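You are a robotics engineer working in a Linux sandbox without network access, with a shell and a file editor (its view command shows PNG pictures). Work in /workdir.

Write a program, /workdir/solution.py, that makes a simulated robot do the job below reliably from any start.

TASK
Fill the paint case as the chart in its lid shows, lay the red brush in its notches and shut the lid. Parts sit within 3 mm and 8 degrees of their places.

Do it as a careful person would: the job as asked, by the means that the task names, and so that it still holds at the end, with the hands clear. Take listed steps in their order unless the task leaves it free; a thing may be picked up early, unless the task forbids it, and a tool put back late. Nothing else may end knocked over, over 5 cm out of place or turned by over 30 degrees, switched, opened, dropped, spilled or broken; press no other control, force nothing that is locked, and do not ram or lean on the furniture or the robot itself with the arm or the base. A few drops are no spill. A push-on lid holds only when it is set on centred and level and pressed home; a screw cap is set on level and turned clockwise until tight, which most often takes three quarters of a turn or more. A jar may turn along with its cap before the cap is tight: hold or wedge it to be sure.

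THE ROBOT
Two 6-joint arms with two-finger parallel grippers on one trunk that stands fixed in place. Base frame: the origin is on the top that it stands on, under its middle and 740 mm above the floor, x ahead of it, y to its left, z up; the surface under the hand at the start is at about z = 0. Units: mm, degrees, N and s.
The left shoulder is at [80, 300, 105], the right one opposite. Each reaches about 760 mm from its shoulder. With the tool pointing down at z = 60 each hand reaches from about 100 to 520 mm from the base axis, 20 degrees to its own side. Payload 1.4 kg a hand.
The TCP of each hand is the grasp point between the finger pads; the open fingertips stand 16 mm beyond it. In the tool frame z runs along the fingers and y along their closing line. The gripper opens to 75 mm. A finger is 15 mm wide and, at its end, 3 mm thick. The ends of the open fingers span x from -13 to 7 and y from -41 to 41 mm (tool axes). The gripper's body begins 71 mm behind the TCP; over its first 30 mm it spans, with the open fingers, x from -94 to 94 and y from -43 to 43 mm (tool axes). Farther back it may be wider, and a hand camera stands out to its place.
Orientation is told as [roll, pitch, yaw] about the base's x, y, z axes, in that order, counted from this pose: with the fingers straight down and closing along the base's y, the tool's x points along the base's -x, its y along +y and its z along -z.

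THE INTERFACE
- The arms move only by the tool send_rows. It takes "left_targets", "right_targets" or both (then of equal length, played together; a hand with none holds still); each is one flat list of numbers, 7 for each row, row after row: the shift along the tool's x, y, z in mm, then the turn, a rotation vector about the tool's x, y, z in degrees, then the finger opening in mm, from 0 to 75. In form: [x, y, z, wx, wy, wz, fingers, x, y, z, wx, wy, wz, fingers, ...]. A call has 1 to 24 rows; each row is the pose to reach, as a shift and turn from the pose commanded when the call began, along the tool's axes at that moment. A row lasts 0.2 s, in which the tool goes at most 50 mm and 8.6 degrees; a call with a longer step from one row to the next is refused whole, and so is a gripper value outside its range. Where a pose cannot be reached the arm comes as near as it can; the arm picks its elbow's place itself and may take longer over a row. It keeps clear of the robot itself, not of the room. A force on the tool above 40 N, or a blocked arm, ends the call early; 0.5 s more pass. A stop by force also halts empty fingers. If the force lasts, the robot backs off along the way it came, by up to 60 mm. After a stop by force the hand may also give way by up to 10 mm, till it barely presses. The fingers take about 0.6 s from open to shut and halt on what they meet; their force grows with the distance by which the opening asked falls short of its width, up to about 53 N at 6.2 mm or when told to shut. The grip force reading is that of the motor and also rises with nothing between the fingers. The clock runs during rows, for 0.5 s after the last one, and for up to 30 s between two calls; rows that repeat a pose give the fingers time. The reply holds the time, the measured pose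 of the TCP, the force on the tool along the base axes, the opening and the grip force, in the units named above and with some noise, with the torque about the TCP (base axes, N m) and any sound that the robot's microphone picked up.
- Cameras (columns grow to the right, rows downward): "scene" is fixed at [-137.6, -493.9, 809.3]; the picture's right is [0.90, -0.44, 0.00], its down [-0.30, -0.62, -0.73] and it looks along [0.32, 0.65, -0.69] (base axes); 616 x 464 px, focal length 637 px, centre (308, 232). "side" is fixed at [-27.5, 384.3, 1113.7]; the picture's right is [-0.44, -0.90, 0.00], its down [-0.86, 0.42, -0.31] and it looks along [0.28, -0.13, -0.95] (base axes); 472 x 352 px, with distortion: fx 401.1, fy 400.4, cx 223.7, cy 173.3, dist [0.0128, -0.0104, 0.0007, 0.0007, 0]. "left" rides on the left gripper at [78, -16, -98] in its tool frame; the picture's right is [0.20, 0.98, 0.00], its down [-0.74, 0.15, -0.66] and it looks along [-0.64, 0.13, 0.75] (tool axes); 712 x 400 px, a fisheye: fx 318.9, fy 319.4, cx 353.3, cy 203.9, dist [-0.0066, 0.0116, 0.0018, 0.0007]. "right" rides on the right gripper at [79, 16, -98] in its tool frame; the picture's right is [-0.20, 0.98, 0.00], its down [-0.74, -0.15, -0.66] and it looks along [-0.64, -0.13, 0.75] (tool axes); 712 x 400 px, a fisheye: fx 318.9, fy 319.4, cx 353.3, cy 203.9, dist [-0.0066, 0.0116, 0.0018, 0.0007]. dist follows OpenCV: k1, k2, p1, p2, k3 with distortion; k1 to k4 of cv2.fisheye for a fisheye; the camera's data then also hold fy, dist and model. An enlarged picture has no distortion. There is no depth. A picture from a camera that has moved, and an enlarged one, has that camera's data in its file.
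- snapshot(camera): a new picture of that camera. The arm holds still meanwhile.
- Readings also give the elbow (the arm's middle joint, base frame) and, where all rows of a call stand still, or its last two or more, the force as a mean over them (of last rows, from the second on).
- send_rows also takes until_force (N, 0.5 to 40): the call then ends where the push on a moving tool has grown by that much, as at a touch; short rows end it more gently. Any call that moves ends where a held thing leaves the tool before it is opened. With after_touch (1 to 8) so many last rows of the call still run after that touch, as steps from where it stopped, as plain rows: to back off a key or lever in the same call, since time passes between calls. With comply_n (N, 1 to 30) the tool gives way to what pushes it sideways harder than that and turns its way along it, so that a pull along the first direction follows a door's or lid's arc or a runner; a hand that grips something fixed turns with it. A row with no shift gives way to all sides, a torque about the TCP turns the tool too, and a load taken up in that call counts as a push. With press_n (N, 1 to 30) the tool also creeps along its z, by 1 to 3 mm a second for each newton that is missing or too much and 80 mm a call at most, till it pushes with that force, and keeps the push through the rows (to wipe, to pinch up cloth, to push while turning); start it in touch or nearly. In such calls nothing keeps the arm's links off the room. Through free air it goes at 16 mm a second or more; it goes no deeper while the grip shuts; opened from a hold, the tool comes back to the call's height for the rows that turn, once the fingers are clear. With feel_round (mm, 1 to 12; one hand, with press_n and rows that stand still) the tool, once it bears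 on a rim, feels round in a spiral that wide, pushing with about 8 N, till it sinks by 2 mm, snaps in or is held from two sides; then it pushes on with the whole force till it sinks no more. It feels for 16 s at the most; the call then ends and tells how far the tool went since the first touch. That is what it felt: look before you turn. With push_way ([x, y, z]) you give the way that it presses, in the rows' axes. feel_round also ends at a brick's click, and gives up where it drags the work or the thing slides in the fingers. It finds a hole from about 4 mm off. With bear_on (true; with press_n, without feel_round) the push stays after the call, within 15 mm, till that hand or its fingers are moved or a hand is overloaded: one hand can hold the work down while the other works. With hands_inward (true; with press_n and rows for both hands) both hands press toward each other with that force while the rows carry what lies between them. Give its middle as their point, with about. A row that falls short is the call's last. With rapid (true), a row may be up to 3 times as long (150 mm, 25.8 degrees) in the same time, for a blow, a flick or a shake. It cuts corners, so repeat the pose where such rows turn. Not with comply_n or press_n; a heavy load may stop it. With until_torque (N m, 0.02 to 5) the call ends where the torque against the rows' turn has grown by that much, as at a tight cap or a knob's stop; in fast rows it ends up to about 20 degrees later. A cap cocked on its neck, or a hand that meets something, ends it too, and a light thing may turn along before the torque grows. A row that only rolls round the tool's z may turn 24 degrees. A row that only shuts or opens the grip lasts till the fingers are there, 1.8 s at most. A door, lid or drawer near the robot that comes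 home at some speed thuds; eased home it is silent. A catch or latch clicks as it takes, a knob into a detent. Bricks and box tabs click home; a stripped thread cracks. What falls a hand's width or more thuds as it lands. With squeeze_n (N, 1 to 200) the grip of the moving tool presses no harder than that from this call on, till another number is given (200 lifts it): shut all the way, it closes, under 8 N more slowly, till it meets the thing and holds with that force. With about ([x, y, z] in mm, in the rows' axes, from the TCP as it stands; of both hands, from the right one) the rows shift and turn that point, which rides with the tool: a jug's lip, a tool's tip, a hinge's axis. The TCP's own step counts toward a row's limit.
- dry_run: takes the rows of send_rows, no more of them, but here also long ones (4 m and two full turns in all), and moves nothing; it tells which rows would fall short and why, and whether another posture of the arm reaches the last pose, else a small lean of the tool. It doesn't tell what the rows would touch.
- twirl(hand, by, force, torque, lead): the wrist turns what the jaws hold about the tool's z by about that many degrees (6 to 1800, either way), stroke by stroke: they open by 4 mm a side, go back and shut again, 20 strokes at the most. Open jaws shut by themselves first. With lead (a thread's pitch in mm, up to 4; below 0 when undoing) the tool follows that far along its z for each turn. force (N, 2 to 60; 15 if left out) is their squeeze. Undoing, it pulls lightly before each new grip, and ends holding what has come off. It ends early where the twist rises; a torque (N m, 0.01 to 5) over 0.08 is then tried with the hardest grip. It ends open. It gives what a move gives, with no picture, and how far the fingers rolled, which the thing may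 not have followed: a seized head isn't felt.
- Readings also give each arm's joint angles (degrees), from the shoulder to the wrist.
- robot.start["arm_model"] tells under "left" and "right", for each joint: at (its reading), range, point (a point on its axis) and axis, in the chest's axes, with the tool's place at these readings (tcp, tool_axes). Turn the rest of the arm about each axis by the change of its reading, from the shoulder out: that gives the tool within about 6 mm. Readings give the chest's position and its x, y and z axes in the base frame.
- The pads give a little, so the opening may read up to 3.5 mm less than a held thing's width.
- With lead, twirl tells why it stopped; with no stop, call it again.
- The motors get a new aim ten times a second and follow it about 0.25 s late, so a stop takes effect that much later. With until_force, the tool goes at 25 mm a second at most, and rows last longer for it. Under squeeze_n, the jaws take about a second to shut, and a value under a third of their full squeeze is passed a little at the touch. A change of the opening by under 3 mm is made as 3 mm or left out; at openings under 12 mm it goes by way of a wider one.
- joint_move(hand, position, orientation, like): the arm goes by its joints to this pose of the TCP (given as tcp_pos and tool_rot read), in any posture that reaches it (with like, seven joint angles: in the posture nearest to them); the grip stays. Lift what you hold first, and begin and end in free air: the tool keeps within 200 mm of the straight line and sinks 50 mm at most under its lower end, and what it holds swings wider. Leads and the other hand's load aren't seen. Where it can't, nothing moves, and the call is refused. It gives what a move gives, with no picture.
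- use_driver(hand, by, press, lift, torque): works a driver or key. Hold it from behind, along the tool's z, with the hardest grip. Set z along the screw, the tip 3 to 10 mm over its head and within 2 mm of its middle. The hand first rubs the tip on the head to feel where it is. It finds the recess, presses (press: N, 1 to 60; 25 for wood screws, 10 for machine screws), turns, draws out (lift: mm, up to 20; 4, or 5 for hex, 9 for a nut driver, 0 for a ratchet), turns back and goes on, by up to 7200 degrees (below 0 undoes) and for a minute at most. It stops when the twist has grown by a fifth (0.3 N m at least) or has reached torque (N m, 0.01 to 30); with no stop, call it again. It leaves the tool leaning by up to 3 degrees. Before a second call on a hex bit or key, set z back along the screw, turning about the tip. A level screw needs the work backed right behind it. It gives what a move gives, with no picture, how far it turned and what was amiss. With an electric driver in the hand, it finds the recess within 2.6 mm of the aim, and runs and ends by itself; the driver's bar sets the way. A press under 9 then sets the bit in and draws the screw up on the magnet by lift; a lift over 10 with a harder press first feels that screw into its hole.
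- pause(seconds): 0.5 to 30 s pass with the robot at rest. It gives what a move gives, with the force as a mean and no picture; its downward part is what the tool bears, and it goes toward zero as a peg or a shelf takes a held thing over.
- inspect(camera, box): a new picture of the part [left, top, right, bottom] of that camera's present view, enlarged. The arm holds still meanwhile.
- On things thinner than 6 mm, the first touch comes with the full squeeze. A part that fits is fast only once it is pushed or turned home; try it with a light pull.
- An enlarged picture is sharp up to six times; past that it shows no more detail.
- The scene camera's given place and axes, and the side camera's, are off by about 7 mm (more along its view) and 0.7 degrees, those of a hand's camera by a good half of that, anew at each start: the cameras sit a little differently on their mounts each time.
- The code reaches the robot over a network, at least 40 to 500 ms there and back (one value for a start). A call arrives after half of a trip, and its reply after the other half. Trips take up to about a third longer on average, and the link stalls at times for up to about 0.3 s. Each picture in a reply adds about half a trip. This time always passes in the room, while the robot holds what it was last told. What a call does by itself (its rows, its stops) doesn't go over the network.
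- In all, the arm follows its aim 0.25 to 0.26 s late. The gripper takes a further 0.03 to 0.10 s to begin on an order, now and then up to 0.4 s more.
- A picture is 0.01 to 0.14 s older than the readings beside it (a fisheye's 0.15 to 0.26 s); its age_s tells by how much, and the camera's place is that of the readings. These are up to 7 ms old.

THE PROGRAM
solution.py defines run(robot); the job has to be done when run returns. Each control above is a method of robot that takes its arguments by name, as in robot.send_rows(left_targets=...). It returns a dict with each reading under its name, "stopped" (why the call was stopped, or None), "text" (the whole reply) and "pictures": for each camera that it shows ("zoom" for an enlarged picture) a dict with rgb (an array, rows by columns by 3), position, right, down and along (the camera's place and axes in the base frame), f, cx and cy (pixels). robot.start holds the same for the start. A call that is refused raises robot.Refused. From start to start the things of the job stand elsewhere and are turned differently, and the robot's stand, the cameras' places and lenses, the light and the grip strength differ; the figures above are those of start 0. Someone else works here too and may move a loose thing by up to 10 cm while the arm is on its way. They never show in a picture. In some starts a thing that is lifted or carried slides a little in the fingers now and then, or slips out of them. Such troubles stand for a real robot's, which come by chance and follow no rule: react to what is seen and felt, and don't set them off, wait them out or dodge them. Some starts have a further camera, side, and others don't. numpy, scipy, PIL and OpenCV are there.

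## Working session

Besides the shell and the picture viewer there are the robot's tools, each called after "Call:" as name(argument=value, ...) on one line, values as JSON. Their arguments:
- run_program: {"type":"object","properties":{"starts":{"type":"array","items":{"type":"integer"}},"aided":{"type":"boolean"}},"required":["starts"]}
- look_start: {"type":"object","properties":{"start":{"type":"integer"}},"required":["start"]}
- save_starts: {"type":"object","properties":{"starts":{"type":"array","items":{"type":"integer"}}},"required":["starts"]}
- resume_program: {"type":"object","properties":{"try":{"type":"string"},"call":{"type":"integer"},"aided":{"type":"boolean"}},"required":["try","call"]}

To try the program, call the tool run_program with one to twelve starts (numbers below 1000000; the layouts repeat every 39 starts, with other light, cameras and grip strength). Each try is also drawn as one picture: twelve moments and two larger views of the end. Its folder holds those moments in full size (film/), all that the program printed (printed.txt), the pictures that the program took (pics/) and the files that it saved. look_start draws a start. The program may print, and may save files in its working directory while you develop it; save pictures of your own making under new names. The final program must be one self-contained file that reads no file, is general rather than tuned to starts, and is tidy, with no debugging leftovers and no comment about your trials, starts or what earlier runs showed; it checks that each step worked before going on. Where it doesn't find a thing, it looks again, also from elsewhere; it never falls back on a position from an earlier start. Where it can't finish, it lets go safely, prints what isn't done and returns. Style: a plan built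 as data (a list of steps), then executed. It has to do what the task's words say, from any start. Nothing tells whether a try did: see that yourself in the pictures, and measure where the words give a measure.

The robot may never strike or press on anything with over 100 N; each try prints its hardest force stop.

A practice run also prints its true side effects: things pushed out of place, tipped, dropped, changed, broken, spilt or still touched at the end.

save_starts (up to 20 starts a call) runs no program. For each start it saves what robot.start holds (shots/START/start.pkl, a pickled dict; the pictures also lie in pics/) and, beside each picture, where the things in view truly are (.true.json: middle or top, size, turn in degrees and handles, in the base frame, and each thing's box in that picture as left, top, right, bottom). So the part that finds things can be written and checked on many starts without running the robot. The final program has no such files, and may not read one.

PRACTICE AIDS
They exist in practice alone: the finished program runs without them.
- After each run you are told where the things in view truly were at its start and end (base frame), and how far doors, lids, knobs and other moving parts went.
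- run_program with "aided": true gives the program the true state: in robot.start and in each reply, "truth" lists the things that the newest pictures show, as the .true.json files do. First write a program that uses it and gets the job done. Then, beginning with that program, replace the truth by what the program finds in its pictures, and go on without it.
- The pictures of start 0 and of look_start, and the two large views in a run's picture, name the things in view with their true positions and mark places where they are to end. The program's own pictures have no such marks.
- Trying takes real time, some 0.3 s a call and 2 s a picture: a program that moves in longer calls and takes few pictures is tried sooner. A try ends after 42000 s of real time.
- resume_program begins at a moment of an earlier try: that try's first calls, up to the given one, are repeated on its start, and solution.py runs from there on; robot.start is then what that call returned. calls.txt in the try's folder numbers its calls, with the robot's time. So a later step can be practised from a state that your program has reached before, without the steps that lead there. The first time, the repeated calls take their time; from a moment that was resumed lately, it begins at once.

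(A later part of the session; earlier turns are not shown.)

```bash
cd /workdir
ls runs/039_start137 | head -20; grep -l truly runs/039_start137/* 2>/dev/null; for s in 137 136 160 128 130 133; do echo == $s; grep -E '!!|STOP' runs/039_start$s/dbg.txt | cut -c1-110 | head -20; done; grep -h 'paint gap' runs/039*/dbg.txt | awk '{print $NF}' | sort -n | tr '\n' ' '
```

```text
calls.txt
dbg.txt
film
film.png
log.pkl
pics
printed.txt
solution.py
== 137
[140 p53 t340]    !! Moved the pan was not where it had been
[459 p169 t989]   !! Moved the pan was not where it had been
[468 p174 t1009]   !! Moved the pan was not where it had been
[477 p179 t1034]   !! Moved the pan was not where it had been
[486 p184 t1052]   !! Moved the pan was not where it had been
[497 p189 t1079]   !! Moved the pan was not where it had been
[508 p194 t1108]   !! Moved the pan was not where it had been
[545 p210 t1184]    !! Setback the pan does not sit in its well
== 136
[46 p32 t60]   !! Moved the pan was not where it had been
[463 p189 t687]   !! Setback the right arm fell short of its aim
[464 p189 t689]   !! Setback the right arm fell short of its aim
[548 p224 t780]   !! Awkward the pan did not go into its well
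== 160
[118 p48 t224]   !! Moved the pan was not where it had been
[122 p51 t231]   !! Moved the pan was not where it had been
[309 p117 t558]    !! Setback the pan does not sit in its well
[579 p214 t1013]    !! Setback the lid is not between the fingers
== 128
[119 p49 t222]    !! Setback the pan does not sit in its well
== 130
[38 p25 t64]    !! Moved the pan was not where it had been
[354 p137 t590]    !! Setback the pan does not sit in its well
== 133
[92 p41 t160]   !! Awkward the pan cannot be put in as it is held
[196 p80 t340]   !! Moved the pan was not where it had been
3.1 3.4 3.5 3.7 4.0 4.0 4.1 4.2 
```

```bash
cd /workdir; wc -l src/*.py; ls runs | tail -30
```

```text
   342 src/10_geometry.py
   144 src/20_space.py
   289 src/30_picture.py
   148 src/40_models.py
    82 src/45_table.py
   275 src/47_find.py
   240 src/50_arm.py
   222 src/52_parts.py
   257 src/55_scene.py
   174 src/60_job.py
   474 src/62_carry.py
   187 src/64_lid.py
   317 src/70_survey.py
  3151 total
033_start92
033_start95
034_start100
034_start103
034_start117
034_start118
034_start119
034_start120
034_start121
034_start123
034_start125
034_start126
034_start127
034_start134
035_start119
036_start119
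037_start119
038_start119
039_start128
039_start129
039_start130
039_start132
039_start133
039_start135
039_start136
039_start137
039_start142
039_start158
039_start160
039_start162
```

```bash
cd /workdir; cat dev/f.sh; dev/f.sh 039_start137 440 560 200 | head -150
```

```text
#!/bin/bash
# f.sh RUN k0 k1 [width]: dbg lines without the pic lines' tails
awk -F'[][ ]' -v A=$2 -v B=$3 '{k=$2+0} (k>=A&&k<=B)' /workdir/runs/$1*/dbg.txt|grep '^\['|grep -vE '= (left|right)$|steady (left|right) *$| travel |pic fixed'|sed -E 's/ chart 12 brush.*//; s/ p[0-9]+ t[0-9]+\]/]/'|cut -c1-${4:-140}
[440]   pic right case ('0.91', (8, 0)) pans 3 as 2
[441]   gaps [2.  1.4] h 27.8 pan [-1.6  0.9 27.9 -0.1  0.6  0.1] held [ 2.3 -0.  22.7] 
[443]   gaps [1.5 1.2] h 5.1 pan [-0.9  0.6  7.5  4.2  5.2 -0.2] held [ 2.4 -0.  22.6] 
[445]   gaps [2.9 3. ] h 3.8 pan [-2.2  2.4  6.6  4.5  6.5 -0.1] held [ 2.4 -0.  22.6] 
[449]   gaps [-0.6  0.3] h -1.4 pan [ 1.4 -0.2  1.6  5.1  6.8 -0.3] held [ 2.4 -0.  22.6] sunk
[451]   gaps [-1.1  0.3] h -4.1 pan [ 1.6 -0.2 -3.7  0.4  1.3 -0.1] held [ 2.4 -0.  22.6] sunk
[451]   let_go right 48.0 
[453]   confirm_seat right pan(322 -137 7 y-87 t1) 10
[454]    lodged 4 [-0.3 -0.3 -0.5 -0.7  0.1  0.2]
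[454]    lodged 5 [ 0.2  0.2 -0.9 -0.4 -1.   0.3]
[454]    lodged 9 [-0.   0.2 -0.3 -0.2  0.   0.1]
[454]    lodged 10 [ 0.4  0.1 -0.6 -0.1 -1.4  0.2]
[454] attempt fill well 6 of the front row
[454]  look_where_it_fell 
[454]  pick pan(238 226 0 y81 t0) Move(14.5 left w36 (7 -0 24 y-0 t30) ->(324 -171 6 y93 t0))
[457]   pic left case None pans 2 as 1
[459]   !! Moved the pan was not where it had been
[461]   pic left case None pans 1 as 0
[461]  look_where_it_fell
[461]   view 230 0.9
[463]    pic left case None pans 1 as 0
[464]   fallen? 1.11 (240 229 2 y81 t2) (239 228 0 y81 t0)
[464] attempt fill well 6 of the front row
[464]  look_where_it_fell 
[464]  pick pan(239 228 0 y81 t0) Move(14.5 left w36 (7 -0 24 y-0 t30) ->(324 -171 6 y93 t0))
[466]   pic left case None pans 2 as 1
[468]   !! Moved the pan was not where it had been
[470]   pic left case None pans 1 as 0
[470]  look_where_it_fell
[470]   view 230 0.9
[472]    pic left case None pans 1 as 0
[473]   fallen? 1.02 (240 230 -0 y81 t1) (240 230 0 y81 t0)
[473] attempt fill well 6 of the front row
[473]  look_where_it_fell 
[473]  pick pan(240 230 0 y81 t0) Move(14.5 left w36 (7 -0 24 y-0 t30) ->(324 -171 6 y93 t0))
[475]   pic left case None pans 2 as 1
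[477]   !! Moved the pan was not where it had been
[479]   pic left case None pans 1 as 0
[479]  look_where_it_fell
[479]   view 230 0.9
[481]    pic left case None pans 1 as 0
[482]   fallen? 1.04 (238 232 3 y81 t2) (237 231 0 y81 t0)
[482] attempt fill well 6 of the front row
[482]  look_where_it_fell 
[482]  pick pan(237 231 0 y81 t0) Move(14.6 left w36 (7 -0 24 y-0 t30) ->(324 -171 6 y93 t0))
[484]   pic left case None pans 2 as 1
[486]   !! Moved the pan was not where it had been
[488]   pic left case None pans 1 as 0
[488]  look_where_it_fell
[488]   view 230 0.9
[491]    pic left case None pans 1 as 0
[492]   fallen? 1.08 (238 231 -0 y81 t1) (238 231 0 y81 t0)
[492] attempt fill well 6 of the front row
[492]  look_where_it_fell 
[492]  pick pan(238 231 0 y81 t0) Move(14.5 left w36 (7 -0 24 y-0 t30) ->(324 -171 6 y93 t0))
[495]   pic left case None pans 2 as 1
[497]   !! Moved the pan was not where it had been
[499]   pic left case None pans 1 as 0
[499]  look_where_it_fell
[499]   view 230 0.9
[502]    pic left case None pans 1 as 0
[503]   fallen? 0.95 (236 230 0 y80 t0) (236 230 0 y80 t0)
[503] attempt fill well 6 of the front row
[503]  look_where_it_fell 
[503]  pick pan(236 230 0 y80 t0) Move(14.6 left w36 (7 -0 24 y-0 t30) ->(324 -171 6 y93 t0))
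[506]   pic left case None pans 2 as 1
[508]   !! Moved the pan was not where it had been
[510]   pic left case None pans 1 as 0
[510]  look_where_it_fell
[510]   view 230 0.9
[512]    pic left case None pans 1 as 0
[514]   view 230 0.9
[516]    pic left case None pans 1 as 0
[517]   fallen? 0.95 (239 230 1 y81 t1) (239 229 0 y81 t0)
[517] attempt fill well 6 of the front row
[517]  look_where_it_fell 
[517]  pick pan(239 229 0 y81 t0) Move(14.5 left w36 (7 -0 24 y-0 t30) ->(324 -171 6 y93 t0))
[519]   pic left case None pans 2 as 1
[521]   colour [1.12 1.05 0.97] [0.86 0.83 0.79] 4.125217741469469
[521]   close [-1.8 -0.3  0.9  0.6 -5.4 -0.9] [ 1.4  0.9 -1.   0.8  0.1 -0.6]
[523]   down [-0.2  0.5  0.3  0.1 -0.1 -0.3]
[525]  seat_pan left 11
[527]    pic left case ('0.89', (8, 1)) pans 2 as 1
[529]   pic left case ('0.99', (8, 1)) pans 2 as 1
[530]     load 0.64/80 slipped 0.73/85 [-0.4  0.2 -0.3  0.  -6.8 -0.1]
[530]   gaps [-1.2  0.1] h 26.8 pan [-1.7 -0.4 26.7  0.2  0.7 -0.2] held [ 7.9  0.3 22.1] 
[532]     load 0.52/81 slipped 0.73/84 [-0.9  0.1  0.   0.  -4.8  0.1]
[532]   gaps [-0.1  3.4] h -0.7 pan [ -0.9   2.8   2.8   3.8 -11.1   0. ] held [ 8.3  0.1 22.4] 
[534]     load 0.75/85 slipped 0.74/85 [ 0.1  0.  -0.2  0.1 -2.1 -0.2]
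[534]   gaps [3.9 3.3] h 3.7 pan [ 3.2  2.6  6.7  4.7 -7.5 -0. ] held [ 8.4  0.  22.4] 
[539]   gaps [-0.3  0.2] h -1.8 pan [-1.  -0.5  1.6  5.6 -8.   0.1] held [ 8.4  0.  22.4] sunk
[541]   gaps [0.2 0. ] h -4.3 pan [-0.4 -0.4 -3.9  1.1 -0.   0.1] held [ 8.4  0.  22.4] sunk
[541]   let_go left 48.0 
[544]   confirm_seat left pan(324 -170 7 y-87 t1) 11
[545]    lodged 4 [ 0.4  0.2 -1.3 -0.1  1.   0.1]
[545]    lodged 5 [ 0.9  0.3 -1.  -0.3  0.6 -0. ]
[545]    lodged 10 [ 0.1  0.3 -0.8  0.8  1.5  0.6]
[545]    lodged 11 [  3.1   0.1   1.3   0.9 -10.1   1. ]
[545]    !! Setback the pan does not sit in its well
[545]  look_where_it_fell 
[545] attempt fill well 6 of the front row
[545]  view 165 0.9 0.8
[547]   pic left case ('0.78', (10, 2)) pans 2 as 1
[547]  confirm_seat left pan(324 -175 7 y-86 t10) 11
[548]   lodged 4 [-0.  -0.3 -0.3  0.7  0.2  0.3]
[548]   lodged 10 [ 0.3 -0.2 -0.7  0.3  0.4  0.2]
[548]   lodged 11 [ 0.6 -0.5 -0.6  0.7  0.1  0.5]
[548] attempt check that every pan sits
[548]  view 170 0.9 0.8
[550]   pic left case ('0.70', (10, 2)) pans 1 as 0
[551]  checked 0 [ 0.4  1.4 -1.6 -0.5  1.2  0.1]
[551]  checked 1 [ 0.6  1.3 -1.5 -0.5  1.6 -0.1]
[551]  checked 2 [ 1.   0.8 -1.6 -0.4  1.8 -0.2]
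[551]  checked 6 [ 0.1 -0.1 -0.9 -0.7  1.5 -0. ]
[551]  checked 7 [ 0.5  0.  -1.2 -0.6  1.7 -0.1]
[551]  checked 8 [ 0.8 -0.  -1.2 -0.6  1.8 -0.4]
[551]  checked 9 [ 0.7 -0.2 -0.1 -0.9 -0.6 -0.7]
[551]  view 170 0.9 0.8
[553]   pic right case ('0.84', (9, 1)) pans 1 as 0
[554]  checked 3 [-0.1  0.3 -0.5 -0.6 -0.6  0.4]
[554]  checked 4 [ 0.2 -0.1 -0.9 -0.3 -1.6  0.1]
[554]  checked 5 [ 0.3  0.1 -0.6 -0.3 -0.7  0.2]
[554]  checked 10 [ 1.   0.2 -0.3  0.2 -2.6  0. ]
[554]  view 170 0.9 0.8
[556]   pic right case ('0.83', (7, 2)) pans 1 as 0
[557]  checked 11 [ 1.6  0.2  1.8 -0.7 -1.7  0.9]
[557] attempt lay the brush in its notches
[557]  look_where_it_fell 
[557]  pick brush(487 -351 18 y-78 t0) Move(22.7 right w9 (1 -0 11 y-0 t0) ->(276 -88 15 y-87 t0))
[560]    pic right case ('0.87', (8, 2)) pans 1 as 0
```

```bash
cd /workdir; cat src/62_carry.py
```

```text
# ---------------------------------------------------------------------------
# Choosing how to move a part
# ---------------------------------------------------------------------------

STANDOFF, LOOKING_HEIGHT = (60.0, 35.0), 16.0
# Between these heights a hand's camera comes to see the wells, and what it holds, too flat.
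STEEP, GRAZING = 92.0, 52.0
# A pan's lean does not show from straight above, but from a line of sight that rises by this much.
ASLANT = 0.8


@dataclass
class Move:
    rating: float
    arm: Arm
    grip: Grip
    goal: np.ndarray


def rate_stops(space, tools, reserve=1.0):
    """How well a hand can come down to each tool frame, by its clearance and its joints' room; -inf if not at all."""
    stops = np.array([shift(z=z) @ tools for z in (0.0, 7.0, STANDOFF[-1])])
    room = space.room(stops).min(0)
    ratings = np.full(len(tools), -np.inf)
    worth = np.flatnonzero(room > 2.5 + 1.5 * reserve)
    if len(worth):
        down, low, high = space.gaps(stops[:, worth]).reshape(3, -1)
        gap = np.minimum(low, high)
        reach = norm(tools[worth, :2, 3] - arm_base(space.side)[:2])
        rating = np.minimum(gap, 9) + 0.4 * np.minimum(room[worth], 14) - 0.008 * reach - 2 * np.maximum(4 - gap, 0)
        ratings[worth] = np.where(np.minimum(down + 1.2, gap) > 1.5 * reserve, rating - space.dislike(tools[worth]), -np.inf)
    return ratings


def release_opening(width):
    """Between two seated pans of a row, and beside the brush, the fingers have little room."""
    return width + (12.0 if width == PAN[1] else NARROW_GAPE)


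def free_arms(rig):
    """Each arm that may pick something up, with where the other one will be meanwhile."""
    for arm in rig.arms.values():
        mate = rig.arms[other(arm.side)]
        if arm.at_lid is None:
            yield arm, rig.berth(mate) if mate.at_lid is None else mate.at_lid


def rate_grips(rig, arm, other_at, part, grips, poses, letting_go=False):
    """For each grip and each pose of the part, how well the hand can stand there."""
    openings = np.array([release_opening(grip.width) if letting_go else grip.opening for grip in grips])
    tools = np.reshape([grip.squared if letting_go else grip.tool for grip in grips], (-1, 1, 4, 4))
    tools = np.reshape(poses, (1, -1, 4, 4)) @ tools
    ratings = -15.0 * letting_go * ramp((tools @ arm.mount)[..., 2, 3], STEEP, GRAZING)
    for opening in set(openings):
        some = tools[openings == opening]
        rate = partial(rate_stops, rig.space(arm, opening, part, other_at, loaded=False))
        ratings[openings == opening] += scored(rate, some.reshape(-1, 4, 4), 300).reshape(some.shape[:2])
    return ratings


def best_first(ratings, things):
    return [(ratings[k], things[k]) for k in np.argsort(-ratings) if ratings[k] > -np.inf]


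def ways_to_pick(rig, part, makeshift=False):
    """For each free arm: the other arm's place, and the rated grips by which it can take the part, best first."""
    grips = part.grips(part.pose) + (part.makeshift_grips() if makeshift else [])
    tools = shift(z=LOOKING_HEIGHT) @ part.pose @ np.array([grip.tool for grip in grips])
    for arm, other_at in free_arms(rig):
        hidden = ~in_sight(np.tile(part.pose[:3, 3], (len(grips), 1)), (tools @ arm.mount)[:, :3, 3], rig.scene.lid_blocks())
        ratings = rate_grips(rig, arm, other_at, part, grips, part.pose)[:, 0] + [grip.liking for grip in grips]
        yield arm, other_at, best_first(ratings - 8 * hidden, grips)


def best_grip(rig, part, makeshift=False):
    return max((rated[0][0] for _, _, rated in ways_to_pick(rig, part, makeshift) if rated), default=-np.inf)


def best_move(rig, part, goals, likings=0.0, most_grips=99, makeshift=False):
    """The best way in which one hand can bring a part to one of the goals, or None."""
    found = []
    for arm, other_at, rated in ways_to_pick(rig, part, makeshift):
        if rated and len(goals):
            picks, grips = zip(*rated[:most_grips])
            ratings = np.c_[list(picks)] + rate_grips(rig, arm, other_at, part, grips, goals, letting_go=True) + likings
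            i, j = np.unravel_index(ratings.argmax(), ratings.shape)
            found += [Move(ratings[i, j], arm, grips[i], goals[j])] if ratings[i, j] > -np.inf else []
    return max(found, key=lambda move: move.rating, default=None)


def free_spots(rig, part, pose, count):
    """Frames, and their likings, at which to let a part that is posed so go on bare table, well away from everything."""
    scene, table = rig.scene, rig.scene.table
    x, y, yaw = rig.rng.uniform((100, -450, 0), (520, 450, 360), (1200 + 8 * count, 3)).T
    spots = frame(rot(2, yaw), np.column_stack([x, y, 0 * x]))
    points = apply(spots, part.BALLS[::2, :3])
    gaps = [o.distance(points) for o in scene.low_blocks(part) + FOOT_PLATES]
    gaps += [o.distance(points) - 50 for o in POSTS + [table]] + [table.at(table.to_edge, points) - 50]
    gaps += [o.distance(points + (0, 0, z)) - 45 for o in lid_blocks(scene.case, LID_OPEN) for z in (0, 150)]
    spots = spots[(np.min(gaps, (0, 2)) > 24) & table.at(table.bare, spots[:, :3, 3])]
    distances = norm(spots[:, :3, 3] - (pose[:3, 3] + (280, 0, 0)) / 2)
    spots = spots[np.argsort(distances * rig.rng.uniform(0.3, 1, len(spots)))[:count]]
    stances, likings = part.ways_to_lie(pose)
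    return (spots[:, None] @ stances).reshape(-1, 4, 4), np.tile(likings, len(spots))


def rate_onward(rig, part, spots, goals):
    """For each spot, the rating of the best move from there to one of the goals."""
    grips, onward = part.grips(part.on_table(part.pose)), np.full(len(spots), -np.inf)
    for arm, other_at in free_arms(rig):
        ratings = rate_grips(rig, arm, other_at, part, grips, goals, letting_go=True).max(1)
        for rating, grip in best_first(ratings + [grip.liking for grip in grips], grips)[:8]:
            onward = np.maximum(onward, rating + rate_grips(rig, arm, other_at, part, [grip], spots)[0])
    return onward


def move_aside(rig, part, goals=None, least=-np.inf):
    """A move to a free spot, or None. If there are goals, a move rated over `least` has to lead on to one of them."""
    if part.tumbled:
        return best_move(rig, part, *free_spots(rig, part, part.pose, 40))
    for count in (100, 800) if least == -np.inf else (100,):
        spots, likings = free_spots(rig, part, part.pose, count)
        if goals is not None:
            onward = rate_onward(rig, part, spots, goals)
            spots, likings = spots[onward > least], 1.5 * onward[onward > least]
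        if move := best_move(rig, part, spots, likings, 6, makeshift=best_grip(rig, part) < 4):
            return move
    return None


# ---------------------------------------------------------------------------
# Picking up and putting down
# ---------------------------------------------------------------------------

def raised(rig, arm, tool, opening, heights, without=None):
    """The tool frame lifted by the first of the heights that leaves it room."""
    tools = np.array([shift(z=z) @ tool for z in heights])
    space = rig.space(arm, opening, without)
    room = np.minimum(space.gaps(tools), 2 * space.room(tools))
    return tools[np.argmax(np.minimum(room, 10) - 0.01 * np.arange(len(tools)))]


def look_closely(rig, arm, part):
    """Measure a lying part from near by; gives its frame as this hand sees it."""
    picture = arm.look(apply(part.pose, (0, 0, 8)), 145 if isinstance(part, Pan) else 260)
    fit = part.locate(picture)
    if fit is None:
        rig.scene.lose(part, part.pose)
        raise Moved(f"the {part.NAME}")
    if isinstance(part, Pan):
        colour = pan_colour(picture, fit.pose) if stance_of(fit.pose) == UPRIGHT else None
        dbg('colour', np.array2string(colour, precision=2) if colour is not None else None, np.array2string(part.colour, precision=2), picture.sharpness(fit.pose[:3, 3]))  #D
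        part.readings += [] if colour is None else [(picture.sharpness(fit.pose[:3, 3]), colour)]
        if part.stands:
            arm.learn(picture, fit, is_case=False)
    return fit.pose


def pick(rig, part, move, still_wanted=lambda: True):
    arm, grip, scene = move.arm, move.grip, rig.scene
    mate, opening = rig.arms[other(arm.side)], grip.opening
    if mate.at_lid is None:
        rig.park(mate)
    planned, case = part.pose, scene.case
    rig.travel(arm, raised(rig, arm, planned @ grip.tool, opening, STANDOFF), opening, wary=near_lid(scene, planned))
    rig.glance(arm)
    if part not in scene.pans + [scene.brush] or shifted(planned, part.pose, 180) or not still_wanted():
        raise Moved(f"the {part.NAME}")
    if shifted(case, scene.case):
        raise Moved("the case")
    if abs(wrap(yaw_of(part.pose) - yaw_of(planned))) > 90:
        if isinstance(part, Brush):
            raise Moved("the brush")
        part.pose = part.pose @ HALF_TURN
    if part.doubt > 10:
        pose = look_closely(rig, arm, part)
        part.pose, part.doubt = level(pose, part.pose[2, 3]) if tilt_of(part.pose) < 1 else pose, 5.0
        turn = norm(to_vector(inv(planned) @ part.pose)[3:])
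        gap = rig.space(arm, opening, part).gaps(part.pose @ grip.tool)[0]
        if gap < -1.5 or 25 < turn < 155:
            raise Moved(f"the {part.NAME}")
    arm.settle(shift(z=LOOKING_HEIGHT) @ part.pose @ grip.tool)
    pose = look_closely(rig, arm, part)
    dbg('close', to_vector(inv(part.pose) @ pose), arm.offsets)  #D
    if not still_wanted():
        raise Setback("the pan is not of the colour that it seemed")
    aim = pose @ grip.tool @ inv(arm.tool) @ arm.aim
    arm.settle(shift(z=LOOKING_HEIGHT) @ aim)
    arm.move(aim, pace=0.6)
    dbg('down', to_vector(inv(pose @ grip.tool) @ arm.tool))  #D
    arm.move(opening=0, squeeze_n=part.SQUEEZE)
    if not grip.width - 4 < arm.width < max(grip.width + 2, opening - 8):
        arm.move(opening=opening)
        raise Setback(f"the fingers did not close on the {part.NAME}")
    arm.load = Load(part, inv(arm.tool) @ pose, arm.width)
    scene.take_up(part)
    arm.move(raised(rig, arm, arm.aim, arm.width, (33.0, 25.0)), pace=1.2)


def near_lid(scene, pose):
    return min(box.distance(pose[:3, 3] + (0, 0, 100)) for box in scene.lid_blocks()) < 170


def look_at_load(arm, measure=True):
    """A close picture with the held part marked as hidden in it, after finding anew how that sits in the fingers."""
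    load = arm.load
    picture = arm.look(arm.tool[:3, 3], 190 if isinstance(load.part, Pan) else 260)
    if measure:
        load.find(picture, arm.tool)
    arm.hide_load(picture, 0.7)
    return picture


def let_go(rig, arm, opening):
    """Stop pushing sideways, since the freed hand would swing that way; open the fingers and lift them clear."""
    push = (arm.aim - arm.tool)[:3, 3] * (1, 1, 0)
    if norm(push) > 1.2:
        arm.move(shift(*-push) @ arm.aim, pace=0.3)
    load, arm.load = arm.load, None
    load.part.pose, load.part.doubt = arm.tool @ load.held, 12.0
    arm.move(opening=opening)
    clear, wide = raised(rig, arm, arm.aim, opening, (32.0, 24.0)), opening + 16
    wide = wide if rig.space(arm, wide).gaps(clear)[0] > 4 else opening
    arm.move([shift(z=14) @ arm.aim, clear], [opening, wide], pace=0.8)


def places_to_set_down(rig, arm):
    """Frames on free spots for the held part; tipped about the fingers' closing line, if it cannot be held level."""
    load, space = arm.load, rig.space(arm, arm.width + GAPE, loaded=False)
    level_spots, likings = free_spots(rig, load.part, arm.tool @ load.held, 200)
    for tilt in (0, 15, -15, 30, -30):
        spots = level_spots @ frame(rot(load.closing.argmax(), tilt))
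        before, after = (apply(poses, load.part.BALLS[:, :3])[..., 2].min(-1) for poses in (level_spots, spots))
        spots[:, 2, 3] += before - after
        tools = shift(z=1) @ spots @ inv(load.held)
        ratings = scored(partial(rate_stops, space), tools) + likings - 0.02 * norm(tools[:, :3, 3] - arm.tool[:3, 3])
        yield from (spot for _, spot in best_first(ratings, spots)[:20:5])


def set_down(rig, arm, *wanted):
    """Stand the held part on the table: at a wanted frame if the way there is clear, else on any free spot."""
    for goal in itertools.chain(wanted, places_to_set_down(rig, arm)):
        with suppress(Blocked):
            rig.travel(arm, raised(rig, arm, goal @ inv(arm.load.held), arm.width, (33.0, 25.0)))
            break
    else:
        raise Setback(f"there is no free spot for the {arm.load.part.NAME}")
    part, tool = arm.load.part, goal @ inv(arm.load.held)
    with suppress(Awkward):
        look_at_load(arm)
    points, floor = apply(arm.load.held, part.BALLS[:, :3]), apply(goal, part.BALLS[:, :3])[:, 2].min()
    heights = apply(tool, points)[:, 2]
    arm.move(shift(z=floor + 5 - heights.min()) @ tool, pace=0.8)
    arm.lower(points[heights < heights.min() + 1].mean(0), floor - 1.0, np.array([0, 0, 1.0]))
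    let_go(rig, arm, arm.width + GAPE)
    part.pose = part.on_table(part.pose)
    rig.glance(arm)


def put_aside(rig, part, move):
    pick(rig, part, move)
    set_down(rig, move.arm, move.goal)


# ---------------------------------------------------------------------------
# Putting parts into the case
# ---------------------------------------------------------------------------

def measure_case(rig, arm, picture):
    """The case's frame as this hand sees it in a close picture."""
    scene = rig.scene
    fit = (find_case(picture, scene.case[None], NEAR_STAGES, scene.filled, scene.lid)
           or fit_case(picture, scene.case, scene.filled, scene.lid))
    if fit is None:
        raise Moved("the case")
    arm.learn(picture, fit, is_case=True)
    scene.place_case(fit.pose, 4.0)
    return fit.pose


def approach(rig, arm, goals):
    """Bring the held part over the one of the goals (in the case's frame) that suits its grip, and give that goal."""
    scene, held = rig.scene, arm.load.held
    rig.park(rig.arms[other(arm.side)])
    ratings = rate_stops(rig.space(arm, arm.width + 3, loaded=False), shift(z=2) @ scene.case @ goals @ inv(held), 0)
    if ratings.max() == -np.inf:
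        raise Awkward(f"the {arm.load.part.NAME} cannot be put in as it is held")
    goal, case = goals[ratings.argmax()], scene.case
    rig.travel(arm, raised(rig, arm, case @ goal @ inv(held), arm.width, (30.0, 24.0)), wary=True)
    rig.glance(arm)
    if shifted(case, scene.case):
        raise Moved("the case")
    return goal


def settle_load(rig, arm, aim, *way):
    """A part that has slid in the fingers may call for a pose that the hand cannot take."""
    if rig.space(arm, arm.width, loaded=False).gaps(aim)[0] < -6 or (aim @ arm.mount)[2, 3] < GRAZING - 5:
        raise Awkward(f"the {arm.load.part.NAME} cannot be put in as it is held")
    arm.settle(aim, *way)


class Seating:
    """A held pan on its way into a well, which leaves it only half a millimetre a side.

    The pan is tilted, its low corner dipped into the well and slid into the well's corner; then it can go down.
    gaps are from the low corner to the well's two walls, height is that corner's over the tray;
    drift is how much the gaps grow, through the arm's play, while the pan is levelled.
    """

    TILT, HOVER_GAP, DIP = (4.5, 6.0), 3.0, -1.6

    def __init__(self, rig, arm, well):
        self.rig, self.arm, self.mouth = rig, arm, shift(*WELLS[well], TRAY_Z)
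        self.place = rig.scene.case @ self.mouth
        self.signs, self.drift = max(grid((1, -1), (1, -1)), key=self.rate_corner), np.zeros(2)

    @property
    def corner(self):
        return np.r_[self.signs * PAN[:2] / 2, 0]

    def rate_corner(self, signs):
        """The corner toward the arm's base is best, unless the tilted hand would come near the lid."""
        self.signs, arm = signs, self.arm
        tool = self.place @ self.posed(self.HOVER_GAP, 8.0) @ inv(arm.load.gripped)
        space = self.rig.space(arm, arm.width, loaded=False)
        return min(space.gaps(tool)[0], space.room(tool), 5) + 0.8 * signs @ np.sign(apply(inv(self.place), arm_base(arm.side))[:2])

    def measure(self, sunk=False):
        """A sunk pan's lower edges are hidden, so its place in the hand is then taken as it was."""
        arm = self.arm
        self.place = measure_case(self.rig, arm, look_at_load(arm, not sunk)) @ self.mouth
        self.pan = inv(self.place) @ arm.tool @ arm.load.held
        low = apply(self.pan, self.corner)
        self.gaps, self.height = WELL_HALF - self.signs * low[:2], low[2]
        dbg('gaps', self.gaps, 'h %.1f' % low[2], 'pan', to_vector(self.pan), 'held', to_vector(arm.load.held)[:3], 'sunk' * sunk)  #D

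    def posed(self, gaps, height, tilt=1.0):
        r = rot(1, self.TILT[1] * tilt * self.signs[0]) @ rot(0, -self.TILT[0] * tilt * self.signs[1])
        return frame(r, np.r_[self.signs * (np.array(WELL_HALF) - gaps), height]) @ shift(*-self.corner)

    def aim_for(self, pan):
        """The aim that moves the pan from where it was measured to this frame."""
        return self.place @ pan @ inv(self.place @ self.pan) @ self.arm.aim

    def hover(self):
        self.measure()
        for n in range(7):
            wanted = self.posed(self.HOVER_GAP, 4.0 if self.height < 12 else 6.0)
            aim = between(self.arm.aim, self.aim_for(wanted), [1.0 if n < 2 else 0.7])[0]
            settle_load(self.rig, self.arm, aim, self.place[:3, :3] @ np.r_[3 * self.signs, -6])
            self.measure()
            turn = to_vector(inv(wanted) @ self.pan)[3:]
            if (np.abs(self.gaps - self.HOVER_GAP).max() < 1.8 and 1 < self.height < 9
                    and abs(turn[2]) < 0.6 and norm(turn) < 1.8):
                break

    def slide(self):
        """Whether the low corner got into the well's corner. A gap that pushes do not close is put down to the eye."""
        up = self.place[:3, 2]
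        self.arm.lower(apply(self.arm.load.held, self.corner), self.place[:3, 3] @ up + self.DIP, up)
        step, seen = np.r_[self.signs * (self.gaps + 2.8), 0], [np.inf] * 2
        for n in range(5):
            self.arm.move(shift(*self.place[:3, :3] @ step) @ self.arm.aim, pace=0.2)
            self.measure(sunk=True)
            seen.append(self.gaps)
            if self.gaps.min() < (-2.2 if self.height < -1.0 else -0.9):
                break
            if (self.gaps < np.where(seen[n] - self.gaps < 0.3, 3.0, 0.75 + 0.15 * n)).all() and self.height < -0.6:
                return True
            step = np.r_[self.signs * (self.gaps + 0.8) * (self.gaps > 0.6), np.clip(self.DIP - self.height, -2, 1)]
        return False

    def sink(self, wiggle):
        """Whether the pan went down, as far as the fingertips let it. On the way it turns to and fro by wiggle."""
        gaps, drift = self.gaps, self.drift
        stages = ((-0.6 * drift, -4.5, 0.8, 1), (0.2 - drift, -5, 0.65, -1), (0.6 - drift, -6, 0.4, 0.6),
                  (1 - drift, -7, 0.1, 0))
        self.arm.move([self.aim_for(self.posed(gaps + ease, height, tilt) @ flat(0, 0, wiggle * turn))
                       for ease, height, tilt, turn in stages], pace=0.25)
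        self.measure(sunk=True)
        self.drift, depth = np.clip(drift + 0.8 * (self.gaps - gaps), -3, 6), -self.pan[2, 3]
        tips = apply(inv(self.arm.load.held), grid((TIP_FRONT, TIP_BACK), (0,), (TIP_Z,)))[:, 2].min()
        return depth > np.clip(tips - 2.5, 0.8, 2.5) and np.abs(self.pan[:2, 3]).max() < max(3.0, depth + 0.5)


def seat_pan(rig, arm, well):
    if approach(rig, arm, well_goals(well))[0, 0] < 0:
        arm.load.gripped = arm.load.gripped @ HALF_TURN
    seating = Seating(rig, arm, well)
    for wiggle in (0.0, 2.0, -2.0, 3.0):
        seating.hover()
        if seating.slide() and seating.sink(wiggle):
            break
        arm.move(shift(z=14) @ arm.tool, pace=0.5)
    else:
        raise Awkward("the pan did not go into its well")
    part = arm.load.part
    let_go(rig, arm, release_opening(PAN[np.abs(arm.load.held[1, :2]).argmax()]))
    confirm_seat(rig, arm, part, well)


def lodged_in_view(picture, case, filled, but):
    """For each filled well that a picture shows sharp, whole and aslant, the frame of its pan or None."""
    tops = {k: apply(case @ SEATS[k], loop(*PAN[:2] / 2, PAN[2], 4)) for k in filled if k not in but}
    return {k: find_lodged_pan(picture, case, SEATS[k], filled[k].colour) for k, top in tops.items()
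            if picture.shows(picture.pixels(top)).mean() > 0.9 and picture.sharpness(top).mean() > 2.1
            and 0.55 < unit(picture.eye(case @ SEATS[k]))[2] < ASLANT + 0.1}


def confirm_seat(rig, arm, pan, well):
    """See that the pan sits in its well, and that those beside it still do."""
    scene = rig.scene
    scene.seat(pan, well)
    picture = arm.look(apply(scene.case, SEATS[well, :3, 3]), 190)
    try:
        case = measure_case(rig, arm, picture)
    except Moved:
        scene.unseat(well, SEATS[well])
        raise
    poses = lodged_in_view(picture, case, scene.filled, but=[well])
    poses[well] = find_lodged_pan(picture, case, SEATS[well], pan.colour)
    if poses[well] is None:
        scene.lose(scene.filled.pop(well), scene.case @ SEATS[well])
    for k, pose in poses.items():
        dbg('lodged', k, None if pose is None else to_vector(inv(SEATS[k]) @ pose))  #D
        if pose is not None and not sits(pose, SEATS[k]):
            scene.unseat(k, pose)
    if well not in scene.filled:
        raise Setback("the pan does not sit in its well")


def lay_in_notches(rig, arm):
    scene, brush = rig.scene, arm.load.part
    goal = approach(rig, arm, BRUSH_GOALS)
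    height = 14.0
    for _ in range(8):
        place = measure_case(rig, arm, look_at_load(arm)) @ goal
        off = inv(place) @ arm.tool @ arm.load.held
        ends = apply(off, [(-NOTCH_X, 0, 0), (NOTCH_X, 0, 0)])
        dbg('brush off', to_vector(off), 'held', to_vector(arm.load.held)[:3])  #D
        if abs(off[0, 3]) < 1.2 and np.abs(ends[:, 1]).max() < 1.5 and np.ptp(ends[:, 2]) < 2.5 and off[2, 3] < 11:
            break
        upright = frame(rot(0, np.degrees(np.arctan2(off[2, 1], off[2, 2]))), (0, 0, height))
        settle_load(rig, arm, place @ upright @ inv(place @ off) @ arm.aim)
        height = 8.5
    arm.lower(arm.load.held[:3, 3], (place[:3, 3] + 0.5 * place[:3, 2]) @ place[:3, 2], place[:3, 2])
    let_go(rig, arm, release_opening(2 * BRUSH_RADIUS))
    brush.pose = scene.case @ goal
    confirm_brush(rig, arm)


def confirm_brush(rig, arm):
    scene, brush = rig.scene, rig.scene.brush
    picture = arm.look(brush.pose[:3, 3], 260)
    fit = brush.locate(picture)
    if fit is None:
        scene.lose(brush, brush.pose)
        raise Setback("the brush is not seen in its notches")
    seen, hidden = inv(picture.pose) @ fit.pose, picture.hidden.copy()
    picture.hide(apply(seen, brush_block(HERE, 1.0).corners()))
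    case, picture.hidden = measure_case(rig, arm, picture), hidden
    free = inv(case) @ picture.pose @ seen
    lowered = inv(case) @ picture.at_height(case @ free, (case @ BRUSH_GOALS[0])[2, 3])
    fit = fit_brush(picture, case @ level(lowered, LAID_Z), 3.0, 0.3)
    laid = free if fit is None else inv(case) @ fit.pose
    brush.pose = scene.case @ level(laid, LAID_Z)
    dbg('laid', to_vector(free), to_vector(laid))  #D
    scene.brush_laid = (norm(laid[:2, 3] - (0, NOTCH_Y)) < 2.2 and abs(yaw_of(laid)) < 3
                        and abs(laid[2, 3] - LAID_Z) < 4 and tilt_of(laid) < 3.5)
    if not scene.brush_laid:
        raise Setback("the brush does not lie right in its notches")
```

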